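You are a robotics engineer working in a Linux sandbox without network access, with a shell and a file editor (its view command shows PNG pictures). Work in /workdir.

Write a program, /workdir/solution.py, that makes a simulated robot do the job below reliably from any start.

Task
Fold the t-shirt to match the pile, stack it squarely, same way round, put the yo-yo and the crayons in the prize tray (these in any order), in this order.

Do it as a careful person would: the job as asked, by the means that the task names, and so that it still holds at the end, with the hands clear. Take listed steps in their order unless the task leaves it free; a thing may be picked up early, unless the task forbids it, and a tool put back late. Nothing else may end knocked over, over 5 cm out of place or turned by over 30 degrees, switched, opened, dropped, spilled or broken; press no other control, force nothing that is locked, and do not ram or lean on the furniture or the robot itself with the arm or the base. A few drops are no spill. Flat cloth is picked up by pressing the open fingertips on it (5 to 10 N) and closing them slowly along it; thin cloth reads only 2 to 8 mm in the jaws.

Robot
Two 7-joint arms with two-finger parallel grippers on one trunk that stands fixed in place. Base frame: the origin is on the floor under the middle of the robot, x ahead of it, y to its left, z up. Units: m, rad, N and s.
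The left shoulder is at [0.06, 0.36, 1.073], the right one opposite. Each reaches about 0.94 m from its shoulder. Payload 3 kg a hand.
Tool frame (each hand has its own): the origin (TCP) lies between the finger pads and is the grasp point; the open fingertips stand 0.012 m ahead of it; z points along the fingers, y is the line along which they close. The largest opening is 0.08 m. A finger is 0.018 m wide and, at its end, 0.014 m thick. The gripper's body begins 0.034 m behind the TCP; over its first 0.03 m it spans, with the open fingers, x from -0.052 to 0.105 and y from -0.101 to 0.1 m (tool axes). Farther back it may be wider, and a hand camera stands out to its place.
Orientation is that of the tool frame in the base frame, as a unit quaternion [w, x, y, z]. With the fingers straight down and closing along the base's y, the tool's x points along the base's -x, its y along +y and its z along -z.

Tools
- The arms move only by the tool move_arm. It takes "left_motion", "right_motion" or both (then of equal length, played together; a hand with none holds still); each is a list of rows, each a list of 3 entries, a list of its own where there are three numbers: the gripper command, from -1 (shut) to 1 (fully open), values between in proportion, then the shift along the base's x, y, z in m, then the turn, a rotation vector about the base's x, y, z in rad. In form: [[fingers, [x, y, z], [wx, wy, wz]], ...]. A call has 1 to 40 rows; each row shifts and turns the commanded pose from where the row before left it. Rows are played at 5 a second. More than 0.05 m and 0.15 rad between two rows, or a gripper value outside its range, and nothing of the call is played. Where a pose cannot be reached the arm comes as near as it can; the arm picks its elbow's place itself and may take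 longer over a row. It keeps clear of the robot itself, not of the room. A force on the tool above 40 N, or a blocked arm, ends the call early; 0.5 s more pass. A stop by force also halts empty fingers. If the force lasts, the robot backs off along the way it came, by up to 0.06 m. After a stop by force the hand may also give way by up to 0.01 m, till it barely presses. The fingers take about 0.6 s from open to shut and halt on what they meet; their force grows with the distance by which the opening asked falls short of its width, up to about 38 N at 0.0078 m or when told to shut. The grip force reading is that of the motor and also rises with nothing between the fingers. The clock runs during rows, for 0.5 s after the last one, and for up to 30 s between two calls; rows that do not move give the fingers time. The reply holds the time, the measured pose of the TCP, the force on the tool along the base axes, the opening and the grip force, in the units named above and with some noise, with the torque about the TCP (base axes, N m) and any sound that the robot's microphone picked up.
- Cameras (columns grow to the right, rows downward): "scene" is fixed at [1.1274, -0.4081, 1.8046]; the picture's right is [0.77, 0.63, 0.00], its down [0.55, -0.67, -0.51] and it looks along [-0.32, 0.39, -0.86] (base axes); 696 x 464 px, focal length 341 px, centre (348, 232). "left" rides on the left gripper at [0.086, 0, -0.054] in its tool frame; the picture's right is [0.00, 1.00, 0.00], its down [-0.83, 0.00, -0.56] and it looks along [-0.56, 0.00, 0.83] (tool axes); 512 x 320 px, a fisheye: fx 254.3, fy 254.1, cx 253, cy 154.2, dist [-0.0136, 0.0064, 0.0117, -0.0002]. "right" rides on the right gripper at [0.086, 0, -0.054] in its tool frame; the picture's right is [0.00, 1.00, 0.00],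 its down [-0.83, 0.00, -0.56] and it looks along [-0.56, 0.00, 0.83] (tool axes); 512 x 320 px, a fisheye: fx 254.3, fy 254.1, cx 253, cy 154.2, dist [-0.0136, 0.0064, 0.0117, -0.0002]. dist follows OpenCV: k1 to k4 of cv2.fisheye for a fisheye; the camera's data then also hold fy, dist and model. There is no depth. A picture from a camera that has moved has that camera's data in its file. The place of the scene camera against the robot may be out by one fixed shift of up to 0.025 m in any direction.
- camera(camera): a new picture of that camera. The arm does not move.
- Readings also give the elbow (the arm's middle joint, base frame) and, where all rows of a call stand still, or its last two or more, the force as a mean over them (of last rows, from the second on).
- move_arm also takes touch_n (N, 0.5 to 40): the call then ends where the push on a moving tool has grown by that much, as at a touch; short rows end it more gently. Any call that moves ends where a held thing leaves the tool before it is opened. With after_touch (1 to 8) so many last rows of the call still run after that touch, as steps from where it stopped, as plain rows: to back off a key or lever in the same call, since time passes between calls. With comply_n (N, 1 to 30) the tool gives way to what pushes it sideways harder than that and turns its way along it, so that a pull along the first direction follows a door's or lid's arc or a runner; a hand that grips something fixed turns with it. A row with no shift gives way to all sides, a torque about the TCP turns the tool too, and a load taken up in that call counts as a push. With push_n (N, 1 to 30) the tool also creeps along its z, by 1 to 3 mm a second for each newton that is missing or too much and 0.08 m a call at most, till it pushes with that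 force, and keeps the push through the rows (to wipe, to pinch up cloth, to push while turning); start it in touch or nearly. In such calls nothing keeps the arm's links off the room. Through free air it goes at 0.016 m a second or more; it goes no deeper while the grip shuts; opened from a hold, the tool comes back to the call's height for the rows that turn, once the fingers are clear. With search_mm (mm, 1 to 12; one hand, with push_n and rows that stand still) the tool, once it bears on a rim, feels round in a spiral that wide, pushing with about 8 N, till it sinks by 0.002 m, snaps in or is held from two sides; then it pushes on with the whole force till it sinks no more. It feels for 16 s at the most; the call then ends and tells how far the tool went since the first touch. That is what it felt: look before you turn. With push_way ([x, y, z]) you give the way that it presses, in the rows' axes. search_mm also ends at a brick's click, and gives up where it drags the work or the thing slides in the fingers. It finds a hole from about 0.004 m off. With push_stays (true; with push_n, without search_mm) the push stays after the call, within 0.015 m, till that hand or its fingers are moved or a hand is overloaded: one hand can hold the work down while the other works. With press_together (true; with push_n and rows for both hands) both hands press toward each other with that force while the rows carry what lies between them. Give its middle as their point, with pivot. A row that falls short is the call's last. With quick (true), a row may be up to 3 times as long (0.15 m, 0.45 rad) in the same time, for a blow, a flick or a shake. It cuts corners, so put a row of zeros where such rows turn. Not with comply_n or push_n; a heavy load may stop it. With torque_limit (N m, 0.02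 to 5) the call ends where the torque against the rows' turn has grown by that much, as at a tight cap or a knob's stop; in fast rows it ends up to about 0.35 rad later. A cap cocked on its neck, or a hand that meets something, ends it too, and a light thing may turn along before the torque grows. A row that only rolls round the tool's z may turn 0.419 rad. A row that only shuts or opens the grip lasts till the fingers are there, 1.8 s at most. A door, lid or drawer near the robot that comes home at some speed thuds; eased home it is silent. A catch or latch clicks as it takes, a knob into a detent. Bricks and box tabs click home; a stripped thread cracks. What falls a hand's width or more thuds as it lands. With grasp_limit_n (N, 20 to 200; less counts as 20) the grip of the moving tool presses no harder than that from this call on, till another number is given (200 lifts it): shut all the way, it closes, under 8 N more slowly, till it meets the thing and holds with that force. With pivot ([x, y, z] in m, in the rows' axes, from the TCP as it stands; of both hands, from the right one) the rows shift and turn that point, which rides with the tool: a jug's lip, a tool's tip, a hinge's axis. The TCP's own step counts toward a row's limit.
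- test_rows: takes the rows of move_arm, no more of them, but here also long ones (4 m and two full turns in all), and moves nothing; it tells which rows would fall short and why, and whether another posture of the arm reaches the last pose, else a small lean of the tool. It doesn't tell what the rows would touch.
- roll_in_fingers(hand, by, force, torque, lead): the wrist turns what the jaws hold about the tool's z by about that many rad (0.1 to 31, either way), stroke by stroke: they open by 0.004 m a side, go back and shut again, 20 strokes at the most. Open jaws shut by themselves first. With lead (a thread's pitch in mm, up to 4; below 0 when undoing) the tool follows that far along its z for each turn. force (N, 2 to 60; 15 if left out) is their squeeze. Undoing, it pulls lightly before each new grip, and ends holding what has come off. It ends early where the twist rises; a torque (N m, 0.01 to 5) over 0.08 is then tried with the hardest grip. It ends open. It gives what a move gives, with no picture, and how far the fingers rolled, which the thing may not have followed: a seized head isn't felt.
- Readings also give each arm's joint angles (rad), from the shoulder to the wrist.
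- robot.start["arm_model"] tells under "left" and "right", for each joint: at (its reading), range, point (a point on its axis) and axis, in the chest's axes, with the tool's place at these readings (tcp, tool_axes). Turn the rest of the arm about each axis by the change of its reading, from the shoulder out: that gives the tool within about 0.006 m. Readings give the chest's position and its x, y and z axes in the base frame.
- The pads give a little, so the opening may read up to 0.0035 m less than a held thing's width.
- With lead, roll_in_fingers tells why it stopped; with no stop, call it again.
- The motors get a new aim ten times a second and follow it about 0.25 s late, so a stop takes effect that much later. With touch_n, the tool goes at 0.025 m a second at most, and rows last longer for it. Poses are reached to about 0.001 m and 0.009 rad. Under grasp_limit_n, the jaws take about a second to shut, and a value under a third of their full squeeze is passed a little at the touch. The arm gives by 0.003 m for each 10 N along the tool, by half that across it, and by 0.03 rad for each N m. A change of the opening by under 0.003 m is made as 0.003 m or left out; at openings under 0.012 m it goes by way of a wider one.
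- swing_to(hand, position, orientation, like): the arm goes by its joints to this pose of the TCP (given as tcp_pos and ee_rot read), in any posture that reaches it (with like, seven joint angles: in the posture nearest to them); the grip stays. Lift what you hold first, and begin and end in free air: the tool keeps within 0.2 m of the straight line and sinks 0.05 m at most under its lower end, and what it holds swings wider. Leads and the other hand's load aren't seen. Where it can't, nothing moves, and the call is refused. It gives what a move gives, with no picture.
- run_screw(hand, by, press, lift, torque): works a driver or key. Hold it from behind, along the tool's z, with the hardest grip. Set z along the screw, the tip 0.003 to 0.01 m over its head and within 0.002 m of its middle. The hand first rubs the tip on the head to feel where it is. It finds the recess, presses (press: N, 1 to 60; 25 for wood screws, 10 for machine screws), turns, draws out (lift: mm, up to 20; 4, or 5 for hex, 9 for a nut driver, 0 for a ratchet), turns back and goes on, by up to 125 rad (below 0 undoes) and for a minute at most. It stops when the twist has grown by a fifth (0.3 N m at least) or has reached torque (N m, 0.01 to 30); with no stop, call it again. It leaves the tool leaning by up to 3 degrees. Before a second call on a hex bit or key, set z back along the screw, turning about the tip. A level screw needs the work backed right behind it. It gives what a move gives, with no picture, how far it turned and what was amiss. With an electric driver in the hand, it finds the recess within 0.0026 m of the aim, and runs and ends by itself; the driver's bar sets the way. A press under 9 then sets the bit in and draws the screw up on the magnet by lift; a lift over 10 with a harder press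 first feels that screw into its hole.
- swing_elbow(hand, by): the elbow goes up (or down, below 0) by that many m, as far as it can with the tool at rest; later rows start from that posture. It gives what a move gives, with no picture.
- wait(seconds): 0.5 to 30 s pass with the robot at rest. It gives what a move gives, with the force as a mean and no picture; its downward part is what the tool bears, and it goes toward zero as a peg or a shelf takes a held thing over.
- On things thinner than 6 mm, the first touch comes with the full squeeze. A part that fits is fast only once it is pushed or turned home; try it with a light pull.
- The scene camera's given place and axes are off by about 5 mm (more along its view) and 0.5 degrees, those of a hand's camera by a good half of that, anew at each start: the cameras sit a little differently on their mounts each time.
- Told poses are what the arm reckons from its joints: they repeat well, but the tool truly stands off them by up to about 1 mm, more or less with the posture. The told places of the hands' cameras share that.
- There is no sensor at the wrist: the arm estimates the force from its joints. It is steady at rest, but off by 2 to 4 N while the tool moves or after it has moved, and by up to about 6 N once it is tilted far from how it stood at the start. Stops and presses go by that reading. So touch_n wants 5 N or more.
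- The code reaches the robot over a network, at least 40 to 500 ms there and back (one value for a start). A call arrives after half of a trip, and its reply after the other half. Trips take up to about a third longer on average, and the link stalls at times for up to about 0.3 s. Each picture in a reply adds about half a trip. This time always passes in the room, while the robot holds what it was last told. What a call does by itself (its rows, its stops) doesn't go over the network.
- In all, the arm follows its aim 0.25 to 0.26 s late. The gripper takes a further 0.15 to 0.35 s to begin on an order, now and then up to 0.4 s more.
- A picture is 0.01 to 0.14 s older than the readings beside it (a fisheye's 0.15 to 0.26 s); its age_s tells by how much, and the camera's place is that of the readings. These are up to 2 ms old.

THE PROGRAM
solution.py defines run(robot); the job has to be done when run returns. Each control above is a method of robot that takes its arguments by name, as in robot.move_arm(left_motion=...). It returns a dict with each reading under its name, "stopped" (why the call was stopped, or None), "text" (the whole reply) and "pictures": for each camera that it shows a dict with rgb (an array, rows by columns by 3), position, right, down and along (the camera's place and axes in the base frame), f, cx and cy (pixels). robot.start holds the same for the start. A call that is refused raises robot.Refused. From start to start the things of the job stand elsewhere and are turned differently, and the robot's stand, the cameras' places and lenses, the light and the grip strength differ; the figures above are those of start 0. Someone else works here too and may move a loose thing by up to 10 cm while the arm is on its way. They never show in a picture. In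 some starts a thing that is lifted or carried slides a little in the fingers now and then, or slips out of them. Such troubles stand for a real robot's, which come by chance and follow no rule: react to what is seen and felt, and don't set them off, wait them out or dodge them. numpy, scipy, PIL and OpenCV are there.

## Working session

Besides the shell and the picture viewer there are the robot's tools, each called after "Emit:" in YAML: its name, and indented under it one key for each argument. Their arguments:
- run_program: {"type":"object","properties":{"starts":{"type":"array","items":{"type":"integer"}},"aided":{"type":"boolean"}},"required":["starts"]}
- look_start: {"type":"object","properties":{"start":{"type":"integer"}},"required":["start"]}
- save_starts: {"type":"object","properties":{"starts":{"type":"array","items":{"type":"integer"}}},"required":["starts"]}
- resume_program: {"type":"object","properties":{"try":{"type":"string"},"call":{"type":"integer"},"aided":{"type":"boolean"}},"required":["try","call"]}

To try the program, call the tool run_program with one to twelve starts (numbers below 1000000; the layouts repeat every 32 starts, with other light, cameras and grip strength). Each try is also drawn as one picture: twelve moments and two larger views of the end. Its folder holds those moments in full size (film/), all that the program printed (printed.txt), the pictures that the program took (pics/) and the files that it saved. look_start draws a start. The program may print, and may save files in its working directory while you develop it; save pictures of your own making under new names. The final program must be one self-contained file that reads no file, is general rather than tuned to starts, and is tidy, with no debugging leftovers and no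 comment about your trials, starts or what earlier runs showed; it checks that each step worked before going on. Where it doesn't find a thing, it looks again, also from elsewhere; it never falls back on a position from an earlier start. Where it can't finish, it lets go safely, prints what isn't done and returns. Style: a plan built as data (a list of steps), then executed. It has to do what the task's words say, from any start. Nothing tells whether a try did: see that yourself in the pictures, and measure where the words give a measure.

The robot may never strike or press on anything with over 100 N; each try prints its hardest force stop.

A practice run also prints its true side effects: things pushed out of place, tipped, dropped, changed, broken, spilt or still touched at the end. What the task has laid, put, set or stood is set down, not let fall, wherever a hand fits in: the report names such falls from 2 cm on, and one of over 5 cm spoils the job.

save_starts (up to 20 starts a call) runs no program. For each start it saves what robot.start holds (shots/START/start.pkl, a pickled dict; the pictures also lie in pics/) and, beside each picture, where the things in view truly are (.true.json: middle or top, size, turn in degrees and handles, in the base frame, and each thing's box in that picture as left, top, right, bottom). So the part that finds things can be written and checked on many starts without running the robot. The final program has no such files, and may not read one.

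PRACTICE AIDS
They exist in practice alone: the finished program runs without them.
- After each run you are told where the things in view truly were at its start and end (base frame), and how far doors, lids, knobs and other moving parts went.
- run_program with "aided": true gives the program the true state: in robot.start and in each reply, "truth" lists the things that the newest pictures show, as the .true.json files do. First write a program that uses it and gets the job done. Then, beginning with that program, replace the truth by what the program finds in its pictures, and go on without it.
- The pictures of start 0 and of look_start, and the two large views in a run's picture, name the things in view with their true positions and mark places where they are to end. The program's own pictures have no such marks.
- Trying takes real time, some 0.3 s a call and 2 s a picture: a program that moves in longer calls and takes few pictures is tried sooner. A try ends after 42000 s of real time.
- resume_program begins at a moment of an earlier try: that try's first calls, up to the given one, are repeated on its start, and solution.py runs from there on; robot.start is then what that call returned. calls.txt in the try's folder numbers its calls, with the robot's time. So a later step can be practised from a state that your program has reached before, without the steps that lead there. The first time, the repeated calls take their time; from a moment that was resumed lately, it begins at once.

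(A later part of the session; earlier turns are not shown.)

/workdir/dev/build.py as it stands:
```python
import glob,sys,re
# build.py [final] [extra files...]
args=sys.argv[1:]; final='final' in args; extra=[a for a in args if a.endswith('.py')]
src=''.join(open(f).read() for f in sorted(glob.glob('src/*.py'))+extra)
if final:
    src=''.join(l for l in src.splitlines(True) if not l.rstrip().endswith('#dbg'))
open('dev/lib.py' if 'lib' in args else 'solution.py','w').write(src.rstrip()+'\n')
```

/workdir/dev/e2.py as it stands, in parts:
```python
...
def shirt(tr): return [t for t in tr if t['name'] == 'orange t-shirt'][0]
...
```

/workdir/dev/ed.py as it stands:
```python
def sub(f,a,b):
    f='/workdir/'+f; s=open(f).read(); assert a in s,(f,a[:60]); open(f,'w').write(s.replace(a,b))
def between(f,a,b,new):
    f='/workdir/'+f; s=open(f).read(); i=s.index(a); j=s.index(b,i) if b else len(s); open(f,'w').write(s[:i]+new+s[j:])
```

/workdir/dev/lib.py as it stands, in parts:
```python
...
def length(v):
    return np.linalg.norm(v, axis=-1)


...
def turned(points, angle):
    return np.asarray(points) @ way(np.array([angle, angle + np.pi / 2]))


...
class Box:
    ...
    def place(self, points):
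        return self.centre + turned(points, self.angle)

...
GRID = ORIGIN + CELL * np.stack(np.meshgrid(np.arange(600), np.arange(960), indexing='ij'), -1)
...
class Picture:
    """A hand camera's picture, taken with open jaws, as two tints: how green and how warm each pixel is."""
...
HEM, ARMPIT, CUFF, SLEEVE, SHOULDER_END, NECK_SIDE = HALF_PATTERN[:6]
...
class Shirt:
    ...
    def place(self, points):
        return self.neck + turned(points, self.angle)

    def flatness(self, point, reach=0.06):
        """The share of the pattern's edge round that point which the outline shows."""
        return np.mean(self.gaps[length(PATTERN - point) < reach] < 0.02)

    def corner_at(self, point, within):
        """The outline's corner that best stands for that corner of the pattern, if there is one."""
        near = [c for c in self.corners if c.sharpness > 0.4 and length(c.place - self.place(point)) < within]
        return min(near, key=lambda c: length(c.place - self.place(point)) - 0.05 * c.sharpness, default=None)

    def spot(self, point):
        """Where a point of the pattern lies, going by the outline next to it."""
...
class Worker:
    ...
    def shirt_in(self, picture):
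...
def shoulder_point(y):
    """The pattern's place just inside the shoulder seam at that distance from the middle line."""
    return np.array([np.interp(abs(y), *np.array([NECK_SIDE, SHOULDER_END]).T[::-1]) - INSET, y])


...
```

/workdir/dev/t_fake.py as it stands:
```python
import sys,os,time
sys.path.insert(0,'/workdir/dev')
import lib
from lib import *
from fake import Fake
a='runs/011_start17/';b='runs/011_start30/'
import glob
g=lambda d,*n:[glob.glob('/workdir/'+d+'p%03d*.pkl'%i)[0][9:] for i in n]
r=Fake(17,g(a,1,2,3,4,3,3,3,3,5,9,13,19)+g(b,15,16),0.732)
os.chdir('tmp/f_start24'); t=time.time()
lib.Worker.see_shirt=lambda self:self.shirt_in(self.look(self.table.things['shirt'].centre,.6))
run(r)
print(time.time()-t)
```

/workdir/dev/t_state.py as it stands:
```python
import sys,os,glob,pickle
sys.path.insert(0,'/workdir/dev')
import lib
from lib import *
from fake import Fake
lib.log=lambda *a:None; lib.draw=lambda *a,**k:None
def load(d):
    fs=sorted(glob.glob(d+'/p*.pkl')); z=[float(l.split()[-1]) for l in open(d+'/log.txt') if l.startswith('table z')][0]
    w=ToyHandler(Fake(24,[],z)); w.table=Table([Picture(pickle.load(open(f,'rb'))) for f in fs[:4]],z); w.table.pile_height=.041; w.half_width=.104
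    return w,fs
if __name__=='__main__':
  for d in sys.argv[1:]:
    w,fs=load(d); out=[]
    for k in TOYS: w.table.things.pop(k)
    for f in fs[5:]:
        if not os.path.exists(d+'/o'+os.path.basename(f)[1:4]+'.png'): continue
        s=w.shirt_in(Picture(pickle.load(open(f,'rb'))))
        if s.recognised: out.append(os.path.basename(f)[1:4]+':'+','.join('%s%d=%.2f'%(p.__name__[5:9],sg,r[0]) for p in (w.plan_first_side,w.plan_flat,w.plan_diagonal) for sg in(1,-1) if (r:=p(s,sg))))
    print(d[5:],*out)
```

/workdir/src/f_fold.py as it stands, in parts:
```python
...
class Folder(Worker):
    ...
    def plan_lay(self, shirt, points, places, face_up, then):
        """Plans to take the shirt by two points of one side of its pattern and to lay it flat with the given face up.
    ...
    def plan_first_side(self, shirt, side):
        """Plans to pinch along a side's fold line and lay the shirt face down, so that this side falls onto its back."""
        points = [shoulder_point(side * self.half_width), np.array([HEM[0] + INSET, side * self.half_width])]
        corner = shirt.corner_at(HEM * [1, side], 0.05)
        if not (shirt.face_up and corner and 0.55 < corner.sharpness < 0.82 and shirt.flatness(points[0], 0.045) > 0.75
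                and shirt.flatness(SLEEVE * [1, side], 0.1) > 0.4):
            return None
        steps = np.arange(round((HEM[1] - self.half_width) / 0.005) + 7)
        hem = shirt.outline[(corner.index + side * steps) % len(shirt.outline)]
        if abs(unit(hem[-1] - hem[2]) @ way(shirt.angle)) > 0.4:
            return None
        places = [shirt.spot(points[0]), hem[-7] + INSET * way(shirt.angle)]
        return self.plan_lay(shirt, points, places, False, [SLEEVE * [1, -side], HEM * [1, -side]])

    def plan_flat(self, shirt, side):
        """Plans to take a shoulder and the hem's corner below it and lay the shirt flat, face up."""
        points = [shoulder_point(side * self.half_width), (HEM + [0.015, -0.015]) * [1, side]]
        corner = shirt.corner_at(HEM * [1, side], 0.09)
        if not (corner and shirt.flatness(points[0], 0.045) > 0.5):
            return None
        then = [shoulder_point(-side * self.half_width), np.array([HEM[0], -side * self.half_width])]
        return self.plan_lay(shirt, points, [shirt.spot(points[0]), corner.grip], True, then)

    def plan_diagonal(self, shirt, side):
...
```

```bash
cd /workdir && python3 - <<'E'
import sys; sys.path.insert(0,'dev')
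from t_state import *
for d,n in (('runs/011_start17',15),('runs/011_start17',17),('runs/011_start30',13),('runs/011_start49',20),('runs/011_start56',12)):
    w,fs=load(d); s=w.shirt_in(Picture(pickle.load(open([f for f in fs if 'p%03d'%n in f][0],'rb'))))
    for side in(1,-1):
        c=s.corner_at(HEM*[1,side],.12)
        print(d,n,side,s.face_up,c and (turned(c.place-s.place(HEM*[1,side]),-s.angle),round(c.sharpness,2)),s.flatness(shoulder_point(side*.104),.045),s.flatness(SLEEVE*[1,side],.1),c and turned(s.outline[(c.index+side*np.array([2,10,19]))%len(s.outline)]-c.place,-s.angle).ravel())
E
```

```text
runs/011_start17 15 1 True (array([-0.001, -0.054]), np.float64(0.65)) 1.0 0.8536585365853658 [-0.    -0.01   0.007 -0.049  0.016 -0.093]
runs/011_start17 15 -1 True (array([-0.003, -0.003]), np.float64(0.75)) 0.8235294117647058 0.0 [-0.003  0.009  0.003  0.048  0.015  0.091]
runs/011_start17 17 1 True (array([-0.009, -0.056]), np.float64(0.65)) 1.0 0.975609756097561 [ 0.    -0.01   0.008 -0.049  0.016 -0.093]
runs/011_start17 17 -1 True (array([0.001, 0.001]), np.float64(0.68)) 0.7058823529411765 0.0 [-0.006  0.008 -0.002  0.046  0.011  0.088]
runs/011_start30 13 1 True (array([ 0.002, -0.052]), np.float64(0.65)) 1.0 1.0 [-0.003 -0.009  0.    -0.049  0.004 -0.094]
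runs/011_start30 13 -1 True (array([0.001, 0.003]), np.float64(0.74)) 0.7647058823529411 0.0 [-0.001  0.009  0.005  0.048  0.004  0.092]
runs/011_start49 20 1 True (array([ 0.004, -0.003]), np.float64(0.91)) 0.7647058823529411 0.0 [ 0.004 -0.009  0.035 -0.031  0.034 -0.073]
runs/011_start49 20 -1 True None 1.0 1.0 None
runs/011_start56 12 1 True None 1.0 0.5365853658536586 None
runs/011_start56 12 -1 True None 1.0 1.0 None
```

```bash
cd /workdir && python3 - <<'E'
import sys; sys.path.insert(0,'dev')
from ed import *
sub('src/f_fold.py',"corner = shirt.corner_at(HEM * [1, side], 0.05)","corner = shirt.corner_at(HEM * [1, side], 0.08)")
sub('src/f_fold.py','''        corner = shirt.corner_at(HEM * [1, side], 0.09)
        if not (corner and shirt.flatness(points[0], 0.045) > 0.5):
            return None
''','''        cloth = GRID[shirt.blob]
        away = length(cloth - shirt.place((HEM + [-0.03, 0.03]) * [1, side]))
        if away.min() > 0.14 or shirt.flatness(points[0], 0.045) < 0.5:
            return None
        places = [shirt.spot(points[0]), cloth[away < away.min() + 0.032].mean(0)]
''')
sub('src/f_fold.py','''        return self.plan_lay(shirt, points, [shirt.spot(points[0]), corner.grip], True, then)
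''','''        misfit, *plan = self.plan_lay(shirt, points, places, True, then)
        return misfit + away.min() - 0.1 * shirt.flatness(SLEEVE * [1, side], 0.1), *plan
''')
E
python3 dev/build.py lib dev/e5.py; python3 dev/t_state.py runs/011_*;  python3 dev/t_fake.py 2>&1 | grep -v "^ *[0-9]* [a-z_]* *t=" | sed 's/np.float64//g;s/array//g' | cut -c1-200 | grep -v "p0\|taut\|found" | tail -n 16
```

```text
011_start17 011:flat-1=-0.03 012:flat-1=-0.04,diag1=-0.12 013:flat-1=-0.04 015:firs1=0.00,flat1=0.02,flat-1=0.04 017:firs1=0.00,flat1=0.01,flat-1=0.05 019:firs1=0.00,flat1=-0.02,flat-1=0.07
011_start19 011:diag-1=-0.09
011_start20 011:flat-1=-0.02
011_start22 011:flat-1=-0.02
011_start24 011:flat-1=-0.02
011_start25 011:diag-1=-0.12
011_start30 011:flat-1=-0.02 013:firs1=0.01,flat1=0.01,flat-1=0.05,diag1=-0.14 015:flat-1=0.03
011_start32
011_start49 011:flat-1=0.00 017:flat1=-0.04 018:flat1=-0.04,diag-1=-0.12 020:flat1=0.05,diag-1=-0.10 022:flat1=0.05,diag-1=-0.10
011_start50 011:flat-1=0.01 012:flat-1=0.01
011_start56 011: 012:
011_start9
plan_lay ('left', 'right') 0.0024696159649155915 [0.61 0.24] 1.525373184926396 [ 0.999 -0.045] [-0.007 -0.001]
plan_lay ('right', 'left') 3.1061920301320467 [ 0.61  -0.315] 5.116965838516189 [-0.919 -0.394] [-0.007 -0.001]
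DO plan_flat
   pinch cost 0.14097084426524686
plan_lay ('left', 'right') 0.0036682053253528253 [0.595 0.165] 1.675373184926396 [0.995 0.104] [ 0.004 -0.   ]
plan_lay ('right', 'left') 3.208463206236921 [ 0.535 -0.33 ] 4.966965838516189 [-0.968 -0.252] [ 0.004 -0.   ]
DO plan_first_side
   pinch cost 0.15438032722066058
   pinch cost 0.12234401154305524
   box Box(centre=([ 0.455, -0.034]), size=([0.472, 0.205]), angle=(2.0032040391635704)) Box(centre=([ 0.455, -0.032]), size=([0.476, 0.204]), angle=(2.0032040391635704))
   pinch cost 2.7903425441304384
   box Box(centre=([ 0.455, -0.034]), size=([0.472, 0.205]), angle=(2.0032040391635704)) Box(centre=([ 0.455, -0.032]), size=([0.476, 0.204]), angle=(2.0032040391635704))
   pinch cost 4.343956680424222
   box Box(centre=([ 0.455, -0.034]), size=([0.205, 0.472]), angle=(0.43240771236867337)) Box(centre=([ 0.455, -0.032]), size=([0.204, 0.476]), angle=(0.43240771236867337))
   pinch cost 0.09482254944558793
13.148712396621704
```

```bash
cd /workdir && wc -l src/*.py dev/e5.py
```

```text
   95 src/a_head.py
  198 src/b_vision.py
  154 src/c_arms.py
  102 src/d_table.py
  203 src/e_work.py
  161 src/f_fold.py
  103 src/g_toys.py
   70 dev/e5.py
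 1086 total
```

```bash
cd /workdir && cat src/a_head.py src/b_vision.py
```

```text
"""Fold a t-shirt like those on its pile, stack it there, then put the two toys in the prize tray."""
from dataclasses import dataclass
from itertools import product
import os, pickle, sys, time  #dbg

import cv2
import numpy as np
from scipy import ndimage
from scipy.spatial import cKDTree
from scipy.spatial.transform import Rotation
LOG = open('log.txt', 'w') if os.path.basename(os.path.dirname(os.getcwd())) == 'runs' else None  #dbg
def log(*a): print(*a, file=LOG or sys.stdout, flush=True)  #dbg
np.set_printoptions(precision=3, suppress=True, linewidth=200)  #dbg


class Trouble(Exception):
    """A step did not go as it should."""


# ---------------------------------------------------------------- plane geometry

def unit(v):
    return np.asarray(v, float) / (np.linalg.norm(v, axis=-1, keepdims=True) + 1e-12)


def length(v):
    return np.linalg.norm(v, axis=-1)


def bearing(v):
    return np.arctan2(v[..., 1], v[..., 0])


def way(angle):
    return np.stack([np.cos(angle), np.sin(angle)], -1)


def wrap(angle, period=2 * np.pi):
    return (angle + period / 2) % period - period / 2


def turned(points, angle):
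    return np.asarray(points) @ way(np.array([angle, angle + np.pi / 2]))


def at_height(xy, z):
    xy = np.asarray(xy, float)[..., :2]
    return np.concatenate([xy, np.full_like(xy[..., :1], z)], -1)


def along_edges(corners, step):
    """Evenly spaced points round a polygon."""
    pairs = zip(corners, np.roll(corners, -1, 0))
    return np.vstack([np.linspace(p, q, max(1, round(length(q - p) / step)), endpoint=False) for p, q in pairs])


def edge_directions(outline, reach=2):
    return unit(np.roll(outline, -reach, 0) - np.roll(outline, reach, 0))


@dataclass
class Box:
    """A rectangle on the table; size[0] is measured along its angle."""
    centre: np.ndarray
    size: np.ndarray
    angle: float

    @classmethod
    def around(cls, points, angle=None):
        """The tightest box round the points: at the given angle, else with its long side first."""
        if angle is None:
            _, size, degrees = cv2.minAreaRect(np.float32(points * 1000))
            angle = np.radians(degrees + 90 * (size[1] > size[0]))
        local = turned(points, -angle)
        return cls(turned((local.min(0) + local.max(0)) / 2, angle), np.ptp(local, axis=0), angle)

    def facing(self, direction):
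        """The same box, with its angle that of the side nearest to the direction."""
        quarters = round(float(wrap(direction - self.angle)) / (np.pi / 2))
        return Box(self.centre, np.roll(self.size, quarters), wrap(self.angle + quarters * np.pi / 2))

    def local(self, points):
        return turned(points - self.centre, -self.angle)

    def place(self, points):
        return self.centre + turned(points, self.angle)

    def corners(self, inset=0.0):
        return self.place(np.array([[1, 1], [-1, 1], [-1, -1], [1, -1]]) * (self.size / 2 - inset))

    def outside(self, points):
        """How far each point lies beyond the box's edges (below 0 inside)."""
        return (np.abs(self.local(points)) - self.size / 2).max(-1)


# ---------------------------------------------------------------- maps of the table, seen from above

CELL = 0.0025
ORIGIN = np.array([-0.2, -1.2])
GRID = ORIGIN + CELL * np.stack(np.meshgrid(np.arange(600), np.arange(960), indexing='ij'), -1)


def sample(field, points):
    cells = np.clip(np.rint((np.asarray(points)[..., :2] - ORIGIN) / CELL), 0, np.array(field.shape) - 1).astype(int)
    return field[cells[..., 0], cells[..., 1]]


def depth(mask):
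    """The distance to the mask's edge: above 0 inside, below 0 outside."""
    inner, outer = (cv2.distanceTransform(np.uint8(m), cv2.DIST_L2, 5) for m in (mask, ~mask))
    return CELL * np.clip(inner - outer, -1000, 1000)


def opened(mask, radius):
    return depth(depth(mask) > radius) >= -radius


def blobs(mask, least_area):
    """The mask's connected parts, largest first."""
    labels, _ = ndimage.label(mask)
    areas = np.bincount(labels.ravel())[1:] * CELL ** 2
    return [labels == i + 1 for i in np.argsort(-areas) if areas[i] >= least_area]


def hull(mask):
    corners = cv2.convexHull(cv2.findNonZero(np.uint8(mask)))
    return cv2.fillConvexPoly(np.zeros(mask.shape, np.uint8), corners, 1) > 0


def outline_of(mask):
    """Points 5 mm apart round a blob, counter-clockwise."""
    contours, _ = cv2.findContours(np.uint8(mask), cv2.RETR_EXTERNAL, cv2.CHAIN_APPROX_NONE)
    points = ORIGIN + CELL * max(contours, key=len)[:, 0, ::-1]
    points = ndimage.gaussian_filter1d(points, 1.0, axis=0, mode='wrap')
    run = np.r_[0, np.cumsum(length(np.diff(points, axis=0)))]
    return np.stack([np.interp(np.arange(0, run[-1], 0.005), run, column) for column in points.T], -1)


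class Picture:
    """A hand camera's picture, taken with open jaws, as two tints: how green and how warm each pixel is."""

    def __init__(self, shot):
        self.rgb = shot['rgb']  #dbg
        self.camera = {key: np.asarray(value, float) for key, value in shot.items()
                       if key in ('position', 'right', 'down', 'along', 'f', 'fy', 'cx', 'cy', 'dist')}
        self.position = self.camera['position']
        red, green, blue = cv2.split(np.log(cv2.GaussianBlur(np.float32(shot['rgb']), (0, 0), 0.8) + 4))
        tints = np.dstack([green - (red + blue) / 2, red - blue])
        rows, columns = np.indices(red.shape)
        across, down = np.abs(columns - shot['cx']) / shot['f'], (rows - shot['cy']) / shot['f']
        white_of_fingers = np.median(tints[(np.abs(across - 0.49) < 0.04) & (np.abs(down - 0.45) < 0.03)], 0)
        gripper = (down > 0.48) | ((down > 0.15) & (across > 0.28) & (across < 0.45 + down))
        vignette = np.hypot(across, down) > 1.0
        balanced = tints - np.clip(white_of_fingers, [-0.02, -0.15], [0.03, 0.15])
        self.tints = np.float32(np.dstack([balanced, ~gripper & ~vignette]))

    def pixels(self, points):
        c = self.camera
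        x, y, z = ((points - self.position) @ c[axis] for axis in ('right', 'down', 'along'))
        off_axis = np.hypot(x, y) + 1e-9
        angle = np.minimum(np.arctan2(off_axis, z), 1.5)
        scale = angle * np.polyval(np.r_[c['dist'][::-1], 1], angle ** 2) / off_axis
        return np.float32(c['cx'] + c['f'] * scale * x), np.float32(c['cy'] + c['fy'] * scale * y)

    def from_above(self, z, grid=GRID):
        """What the picture shows at each place of the grid, taking all of it to lie at height z."""
        green, warm, clear = cv2.split(cv2.remap(self.tints, *self.pixels(at_height(grid, z)), cv2.INTER_LINEAR))
        kinds = {'table': (green > 0.06) & (np.abs(warm) < 0.35),
                 'cloth': (warm > 0.65) & (green > -0.17),
                 'yo-yo': (warm > 0.6) & (green < -0.28),
                 'crayons': (warm < -0.4) & (green > -0.17),
                 'tray': (warm < 0.1) & (green < -0.17),
                 'seen': True}
        return {kind: mask & (clear > 0.99) for kind, mask in kinds.items()}


def height_where_views_agree(pictures, kind, heights, grid):
    """The height of a flat thing: that at which two pictures put it in the same place."""
    def mismatch(z):
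        a, b = (picture.from_above(z, grid) for picture in pictures)
        both = a['seen'] & b['seen']
        return (((a[kind] ^ b[kind]) & both).sum() + 1) / (((a[kind] | b[kind]) & both).sum() + 1)
    return min(heights, key=mismatch)


def lettering(blob, view):
    """The places of the white print inside a blob of cloth."""
    return GRID[(depth(blob) > 0.008) & view['seen'] & ~view['cloth'] & ~view['table'] & ~view['yo-yo']]


# ---------------------------------------------------------------- the shirt's pattern
# Its axes: x runs from the hem toward the collar, with the neck at 0; y is the distance from the middle line.

HALF_PATTERN = np.array([[-0.468, 0.170], [-0.193, 0.172], [-0.202, 0.212], [-0.118, 0.264],
                         [-0.044, 0.148], [-0.009, 0.066], [0.005, 0.058], [-0.008, 0.015]])
HEM, ARMPIT, CUFF, SLEEVE, SHOULDER_END, NECK_SIDE = HALF_PATTERN[:6]
PRINT_MIDDLE = np.array([-0.16, 0.0])
PATTERN = along_edges(np.vstack([HALF_PATTERN * [1, -1], HALF_PATTERN[::-1]]), 0.005)
PATTERN_EDGES = edge_directions(PATTERN)
EDGE_WEIGHT = 0.015


@dataclass
class Corner:
    """A corner of an outline. Its sharpness runs from 0 (none) over 0.7 (square) to 1."""
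    index: int
    place: np.ndarray
    pointing: np.ndarray
    sharpness: float

    @property
    def grip(self):
        return self.place - self.pointing * np.interp(self.sharpness, (0.75, 0.95), (0.02, 0.035))


def corners_of(outline, trusted):
    pointing = (unit(outline - np.roll(outline, 7, 0)) + unit(outline - np.roll(outline, -7, 0))) / 2
    sharpness = (pointing * turned(edge_directions(outline, 7), -np.pi / 2)).sum(1)
    peaks = (sharpness == ndimage.maximum_filter1d(sharpness, 9, mode='wrap')) & (sharpness > 0.1) & trusted
    return [Corner(i, outline[i], unit(pointing[i]), sharpness[i]) for i in np.flatnonzero(peaks)]


class Shirt:
    """The shirt as it lies: its outline, and the flat pattern laid over it where the two agree best."""

    def __init__(self, blob, view, hidden):
        self.blob, self.middle = blob, GRID[blob].mean(0)
        self.outline = outline_of(blob)
        self.true_edge = sample(depth(hidden), self.outline) < -0.008
        self.points, self.edges = self.outline[self.true_edge], edge_directions(self.outline)[self.true_edge]
        self.tree = cKDTree(np.hstack([self.points, EDGE_WEIGHT * self.edges]))
        self.corners, self.letters = corners_of(self.outline, self.true_edge), lettering(blob, view)
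        self.face_up = len(self.letters) * CELL ** 2 > 0.0008
        self.neck, self.angle = max((self.refined(*guess) for guess in self.guesses()), key=lambda fit: self.merit(*fit))
        self.gaps = self.matches(self.neck, self.angle)[0]
        self.recognised = self.merit(self.neck, self.angle) > 0.55

    def guesses(self):
        """Each pair of parallel bits of outline and pattern votes for a place of the neck."""
        found = []
        for angle in np.radians(np.arange(0, 360, 5)):
            seen, own = np.nonzero(self.edges @ turned(PATTERN_EDGES, angle).T > 0.98)
            necks = self.points[seen] - turned(PATTERN, angle)[own] - self.middle
            votes = ndimage.gaussian_filter(np.histogram2d(*necks.T, 100, [[-0.5, 0.5]] * 2)[0], 1.0)
            best = np.array(np.unravel_index(votes.argmax(), votes.shape))
            found.append((votes.max(), self.middle + best * 0.01 - 0.495, angle))
        return [guess[1:] for guess in sorted(found, key=lambda guess: -guess[0])[:24]]

    def matches(self, neck, angle):
        return self.tree.query(np.hstack([neck + turned(PATTERN, angle), EDGE_WEIGHT * turned(PATTERN_EDGES, angle)]))

    def refined(self, neck, angle):
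        for tolerance in (0.025, 0.02, 0.015, 0.015, 0.012, 0.012):
            gaps, nearest = self.matches(neck, angle)
            arms, normals = turned(PATTERN, angle), turned(PATTERN_EDGES, angle + np.pi / 2)
            weights = np.exp(-(gaps / tolerance) ** 2 / 2)
            errors = ((self.points[nearest] - neck - arms) * normals).sum(1)
            slopes = np.c_[normals, (turned(arms, np.pi / 2) * normals).sum(1)]
            step = np.linalg.solve(slopes.T * weights @ slopes + np.diag([1, 1, 0.05]), slopes.T @ (weights * errors))
            neck, angle = neck + step[:2], angle + step[2]
        return neck, wrap(angle)

    def merit(self, neck, angle):
        """The length of outline that agrees, less what speaks against this fit."""
        agreed = np.exp(-(self.matches(neck, angle)[0] / 0.009) ** 2 / 2).sum()
        polygon = np.float32(PATTERN[::3])
        astray = sum(cv2.pointPolygonTest(polygon, p.tolist(), True) < -0.025 for p in turned(self.points - neck, -angle))
        misprint = length(neck + turned(PRINT_MIDDLE, angle) - self.letters.mean(0)) if self.face_up else 0
        return 0.005 * (agreed - 0.5 * astray) - 3 * max(0, misprint - 0.04)

    def place(self, points):
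        return self.neck + turned(points, self.angle)

    def flatness(self, point, reach=0.06):
        """The share of the pattern's edge round that point which the outline shows."""
        return np.mean(self.gaps[length(PATTERN - point) < reach] < 0.02)

    def corner_at(self, point, within):
        """The outline's corner that best stands for that corner of the pattern, if there is one."""
        near = [c for c in self.corners if c.sharpness > 0.4 and length(c.place - self.place(point)) < within]
        return min(near, key=lambda c: length(c.place - self.place(point)) - 0.05 * c.sharpness, default=None)

    def spot(self, point):
        """Where a point of the pattern lies, going by the outline next to it."""
        near, neck = length(PATTERN - point) < 0.07, self.neck
        for _ in range(4):
            gaps, nearest = self.matches(neck, self.angle)
            normals, weights = turned(PATTERN_EDGES, self.angle + np.pi / 2), near * np.exp(-(gaps / 0.025) ** 2)
            errors = ((self.points[nearest] - neck - turned(PATTERN, self.angle)) * normals).sum(1)
            neck = neck + np.linalg.solve(normals.T * weights @ normals + 3 * np.eye(2), normals.T @ (weights * errors))
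        return neck + turned(point, self.angle)
```

```bash
cd /workdir && cat src/c_arms.py src/d_table.py
```

```text
# ---------------------------------------------------------------- the arms
# A pose is [x, y, z, yaw, lean x, lean y]. At yaw 0 the jaws close along y and the camera is on the robot's side;
# the lean is how far, and which way, the fingers point away from straight down.

SIDE = {'left': 1, 'right': -1}
OTHER = {'left': 'right', 'right': 'left'}
SHOULDER = {hand: np.array([0.06, 0.36 * side, 1.073]) for hand, side in SIDE.items()}
WRIST_BACK, WRIST_ASIDE = 0.207, 0.088
EASY_STRETCH, SAFE_STRETCH = (0.26, 0.695), (0.24, 0.715)
UPRIGHT_REACH, LEANING_REACH = (0.31, 0.78), (0.22, 0.85)
YAW_MIDDLE, YAW_PLAY = -0.785, 2.65
FINGERTIP, WIDE_OPEN = 0.012, 0.08
CAMERA_PLACE, CAMERA_SIGHT = np.array([0.086, 0, -0.054]), unit([-0.36, 0, 0.93])
GRIPPER_BALLS = np.array([[0, 0.065, -0.065], [0, -0.065, -0.065], [0.07, 0, -0.065], [0, 0, -0.14], [0, 0, -0.22]])
BALL_RADIUS = 0.05
ROW_TIME = 0.2


def tool_axes(pose):
    turn = Rotation.from_rotvec([pose[5], -pose[4], 0]) * Rotation.from_rotvec([0, 0, pose[3]])
    return turn.as_matrix() * [-1, 1, -1]


def overstretch(hand, position, leans, limits=EASY_STRETCH):
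    """How much too near to the shoulder, or too far from it, the wrist would be."""
    tilt = length(leans)[..., None]
    fingers = np.concatenate([leans * np.sinc(tilt / np.pi), -np.cos(tilt)], -1)
    arm = position - WRIST_BACK * fingers - SHOULDER[hand]
    stretch = np.hypot((arm * fingers).sum(-1), length(np.cross(arm, fingers)) - WRIST_ASIDE)
    return np.maximum(np.maximum(limits[0] - stretch, stretch - limits[1]), 0)


def pose_at(hand, position, yaw, lean=(0, 0), level=False, limits=EASY_STRETCH):
    """A pose with as little added lean as the reach asks for. A level one keeps both fingertips equally high."""
    position = np.asarray(position, float)
    direction = way(yaw) if level else unit((position - SHOULDER[hand])[:2])
    added = np.linspace(-1.2, 1.2, 241)
    leans = lean + added[:, None] * direction
    allowed = (length(leans) <= max(0.8, length(lean))) & ((leans @ direction <= 0.43) | (not level))
    cost = overstretch(hand, position, leans, limits) + 1e-3 * np.abs(added) + ~allowed
    return np.r_[position, yaw, leans[cost.argmin()]]


def reach_to_spare(hand, points, reach=LEANING_REACH):
    radius = length(np.asarray(points)[..., :2] - SHOULDER[hand][:2])
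    return np.minimum(radius - reach[0], reach[1] - radius)


def middle_yaw(hand, position):
    return bearing(position[..., :2] - SHOULDER[hand][:2]) + SIDE[hand] * YAW_MIDDLE


def yaws_for(hand, position, closing):
    """The yaws within the wrist's range at which the jaws close along the given line."""
    middle = middle_yaw(hand, position)
    offsets = wrap(bearing(closing) + np.array([np.pi, -np.pi]) / 2 - middle)
    return middle + offsets[np.abs(offsets) < YAW_PLAY]


def gripper_balls(pose):
    return pose[:3] + GRIPPER_BALLS @ tool_axes(pose).T


def viewing_pose(hand, target, height):
    """The hand's camera looks at the target from that height: from straight above, or as nearly as the arm reaches."""
    for share in np.arange(0, 0.7, 0.02):
        eye = target + at_height(share * (SHOULDER[hand] - target), height)
        lean = np.array([np.arctan2(target[0] - eye[0], height) + np.arcsin(CAMERA_SIGHT[0]), 0])
        position = eye - tool_axes(np.r_[eye, 0, lean]) @ CAMERA_PLACE
        if not overstretch(hand, position, lean, (0, EASY_STRETCH[1])):
            break
    return pose_at(hand, position, 0, lean)


def shifted(hand, pose, by):
    return pose_at(hand, pose[:3] + by, pose[3], pose[4:])


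class Arms:
    def __init__(self, robot):
        self.robot, self.reading = robot, robot.start
        self.gap = {hand: self.width(hand) for hand in SIDE}
        self.gap = {h: 0. if robot.start[h + '_grasp_force'] > 3 else self.gap[h] for h in SIDE}; self.calls = self.shots = 0; self.t0 = time.time(); self.truth = {}  #dbg

    def width(self, hand):
        return self.reading[hand + '_gripper_width']

    def pose(self, hand):
        position = np.array(self.reading[hand + '_tcp_pos'])
        axes = Rotation.from_quat(np.roll(self.reading[hand + '_ee_rot'], -1)).as_matrix()
        lean = axes[:2, 2] / np.sinc(np.arccos(np.clip(-axes[2, 2], -1, 1)) / np.pi)
        yaw = bearing(-Rotation.from_rotvec([-lean[1], lean[0], 0]).apply(axes[:, 0]))
        middle = middle_yaw(hand, position)
        return np.r_[position, middle + wrap(yaw - middle), lean]

    def rows(self, hand, poses):
        axes = [tool_axes(pose) for pose in poses]
        fingers = float(np.clip(2 * self.gap[hand] / WIDE_OPEN - 1, -1, 1))
        return [[fingers, (poses[i + 1] - poses[i])[:3].tolist(),
                 Rotation.from_matrix(axes[i + 1] @ axes[i].T).as_rotvec().tolist()] for i in range(len(poses) - 1)]

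    def play(self, rows, **options):
        """Returns why the rows were cut short, if they were."""
        for first in range(0, max(map(len, rows.values())), 40):
            motions = {hand + '_motion': own[first:first + 40] for hand, own in rows.items()}
            self.reading = self.robot.move_arm(**motions, **options)
            d = self.reading; self.calls += 1; log('%3d %-10s t=%.1f r=%.0f' % (self.calls, sys._getframe(2).f_code.co_name[:10], d['clock'], time.time() - self.t0), *['%s %s F%s w%.1f g%.0f' % (h[0], self.pose(h), d[h + '_contact_force'], d[h + '_gripper_width'] * 1e3, d[h + '_grasp_force']) for h in rows], (d['stopped'] or '')[:70], [l[:260] for l in d['text'].split('\n') if 'reach' in l or 'sound' in l or 'thud' in l] or '')  #dbg
            if self.reading['stopped'] or 'out of reach' in self.reading['text']:
                return self.reading['stopped'] or 'out of reach'
        return None

    def move(self, paths, speed=0.22, ease=1, **options):
        """The hands go together through their poses. Ease is the number of rows over which the speed changes."""
        paths = {hand: np.atleast_2d(path) for hand, path in paths.items()}
        count = max(map(len, paths.values()))
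        stops = np.stack([np.vstack([self.pose(hand), path] + [path[-1]] * (count - len(path)))
                          for hand, path in paths.items()], 1)
        track = [stops[:1]] * ease
        for start, end in zip(stops, stops[1:]):
            step = end - start
            seconds = max(length(step[:, :3]).max() / speed, length(step[:, 3:] * [1, 1.2, 1.2]).max() / 0.65, ROW_TIME)
            track.append(np.linspace(start, end, int(np.ceil(seconds / ROW_TIME)) + 1)[1:])
        track = np.concatenate(track + [stops[-1:]] * (ease - 1))
        track = np.array([track[i:i + ease].mean(0) for i in range(len(track) - ease + 1)])
        track = np.array([[pose_at(hand, pose[:3], pose[3], pose[4:], limits=SAFE_STRETCH)
                           for hand, pose in zip(paths, poses)] for poses in track])
        parts = np.ceil(length(np.diff(track, axis=0)[..., 3:] * [1, 1.2, 1.2]).max(1) / 0.135 + 1e-9).astype(int)
        track = np.concatenate([track[:1]] + [np.linspace(*ends, n + 1)[1:] for *ends, n in zip(track, track[1:], parts)])
        stopped = self.play({hand: self.rows(hand, track[:, i]) for i, hand in enumerate(paths)}, **options)
        if 'touch_n' not in options and any(length((self.pose(h) - path[-1])[:3]) > 0.015 for h, path in paths.items()):
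            raise Trouble(f'a move ended early ({stopped})')
        return stopped

    def jaws(self, hands, gap, **options):
        self.gap.update(dict.fromkeys(hands, gap))
        self.play({hand: self.rows(hand, [self.pose(hand)] * 2) for hand in hands}, **options)

    def touch_down(self, hand, distance, force=6):
        return self.move({hand: self.pose(hand) - [0, 0, distance, 0, 0, 0]}, speed=0.008, touch_n=force)

    def travel(self, goals, safe_z):
        """Through free air: up to the safe height, across, and down."""
        def clear(hand, pose):
            return shifted(hand, pose, [0, 0, max(0, safe_z - pose[2])])
        self.move({hand: [clear(hand, self.pose(hand)), clear(hand, goal), goal] for hand, goal in goals.items()}, ease=2)

    def picture(self, hand):
        if self.width(hand) < WIDE_OPEN - 0.003:
            self.jaws([hand], WIDE_OPEN)
        reply = self.robot.camera(camera=hand)
        self.calls += 1; self.shots += 1; p = reply['pictures'][hand]; name = 'p%03d_%s' % (self.shots, hand); pickle.dump(dict(p, truth=reply.get('truth')), open(name + '.pkl', 'wb')); cv2.imwrite(name + '.png', p['rgb'][..., ::-1]); log('%3d' % self.calls, name, *[{k: v for k, v in t.items() if k not in ('name', 'box', 'corners')} for t in reply.get('truth') or [] if t['name'] == 'orange t-shirt'])  #dbg
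        return Picture(reply['pictures'][hand])


# ---------------------------------------------------------------- what is on the table

TOYS = ('crayons', 'yo-yo')
HEIGHT = {'yo-yo': 0.032, 'crayons': 0.02, 'tray': 0.03}
LEAST_AREA = {'yo-yo': 0.0012, 'crayons': 0.0015, 'tray': 0.01, 'cloth': 0.012}
LOOKOUT = {hand: np.array([0.52, 0.36 * side, 1.33, 0, -0.42, 0]) for hand, side in SIDE.items()}
ASIDE = {hand: np.array([0.42, 0.58 * side, 1.25, 0, -0.2, 0]) for hand, side in SIDE.items()}


def things_in(view, kind, region):
    """The blobs of one kind within a region, with their prints and highlights filled in."""
    mask = view[kind] & region
    if kind != 'cloth':
        mask = ~opened(~mask, 0.015)
    return blobs(opened(ndimage.binary_fill_holes(mask), 1.5 * CELL), LEAST_AREA[kind])


def wholly_seen(blob, view):
    return view['seen'][depth(blob) > -0.008].all()


def gripper_skin(gap):
    """Points on the fingers and on the gripper's body, in the tool's axes."""
    fingers = product((-0.011, 0.011), np.outer((1, -1), (gap / 2, gap / 2 + 0.016)).ravel(), (FINGERTIP,))
    body = product(np.linspace(-0.052, 0.105, 12), np.linspace(-0.1, 0.1, 11), (-0.034, -0.1))
    return np.array([*fingers, *body])


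class Table:
    """The table top and the things on it, from pictures taken high above it."""

    def __init__(self, pictures, z):
        self.z = z
        views = [picture.from_above(z) for picture in pictures]
        bare = np.any([part for view in views for part in blobs(opened(view['table'], 0.01), 0.1)[:1]], 0)
        if not np.any(bare):
            raise Trouble('no table in sight')
        self.top = hull(bare)
        self.things = {}
        for picture in pictures:
            self.note(picture, picture.from_above(z + 0.02))
        known = np.any([view[kind] for view in views for kind in LEAST_AREA], 0)
        unknown = self.top & ~bare & ~known & np.any([view['seen'] for view in views], 0)
        self.fixtures = np.any([np.zeros_like(bare), *blobs(opened(unknown, 0.025), 0.015)], 0)
        self.from_edge, self.from_fixtures = depth(self.top), -depth(self.fixtures)
        self.pile_height = 0.06

    def note(self, picture, view):
        """Keeps, for each thing, the sighting from most nearly above it."""
        found = {kind: blob for kind in HEIGHT for blob in things_in(view, kind, self.top)[:1]}
        for blob in things_in(view, 'cloth', self.top)[:2]:
            square = blob.sum() * CELL ** 2 > 0.85 * Box.around(GRID[blob]).size.prod()
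            found['pile' if square else 'shirt'] = blob
        for name, blob in found.items():
            box = Box.around(GRID[blob])
            box.slant = length(box.centre - picture.position[:2]) + (not wholly_seen(blob, view))
            if name not in self.things or box.slant < self.things[name].slant:
                self.things[name] = box

    def room(self, points, ignore=()):
        """How far each point is from the table's edge and from the things on it."""
        gaps = [box.outside(points) - 0.02 * (name == 'pile') for name, box in self.things.items() if name != 'shirt' and name not in ignore]
        return np.min([sample(self.from_edge, points), sample(self.from_fixtures, points), *gaps], 0)

    def relief(self, points, ignore=()):
        """How high things stand at each point."""
        heights = [np.clip(2 * (0.01 - sample(self.from_fixtures, points)), 0, 0.35)]
        for name, height in {**HEIGHT, 'pile': self.pile_height}.items():
            if name in self.things and name not in ignore:
                beyond = self.things[name].outside(points[..., :2])
                heights.append(height * ((beyond < 0.003) & ((beyond > -0.008) | (name != 'tray'))))
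        return np.max(heights, 0)

    def clash(self, pose, gap, ignore=(), shifts=np.zeros(3)):
        """How deep the gripper would stand in things, at the pose or at each shift from it."""
        skin = gripper_skin(gap) @ tool_axes(pose).T + pose[:3] + shifts[..., None, :]
        heights = self.relief(skin, ignore)
        return np.max((self.z + heights - skin[..., 2]) * (heights > 0), -1, initial=0)

    def best_site(self, cloth, holds, angles, near, ignore=()):
        """Where a piece of work fits: the cloth's points on free table, each hold (hand, point, reach) within reach.

        Returns the misfit, and the place and angle of the work's axes. The angles come in order of preference."""
        origins = GRID[::6, ::6][self.from_edge[::6, ::6] > -0.1]
        sites = []
        for angle in angles:
            cramped = np.maximum(0.025 - self.room(origins[:, None] + turned(cloth, angle), ignore), 0)
            misfit = cramped.max(1) + 3 * cramped.mean(1)
            misfit += 0.02 * length(origins + turned(cloth.mean(0), angle) - near) + 0.02 * abs(angle - angles[0])
            for hand, point, reach in holds:
                places = origins + turned(point, angle)
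                spare = reach_to_spare(hand, places, reach)
                misfit += 5 * np.maximum(0.01 - spare, 0) + 0.15 * np.maximum(0.07 - spare, 0)
                misfit += 2 * np.maximum(0.08 - sample(self.from_fixtures, places), 0)
            sites.append((misfit.min(), origins[misfit.argmin()], angle))
        return min(sites, key=lambda site: site[0])


def angles_about(angle, play, step=0.15):
    return angle + np.array(sorted(np.arange(-round(play / step), round(play / step) + 1) * step, key=abs))
```

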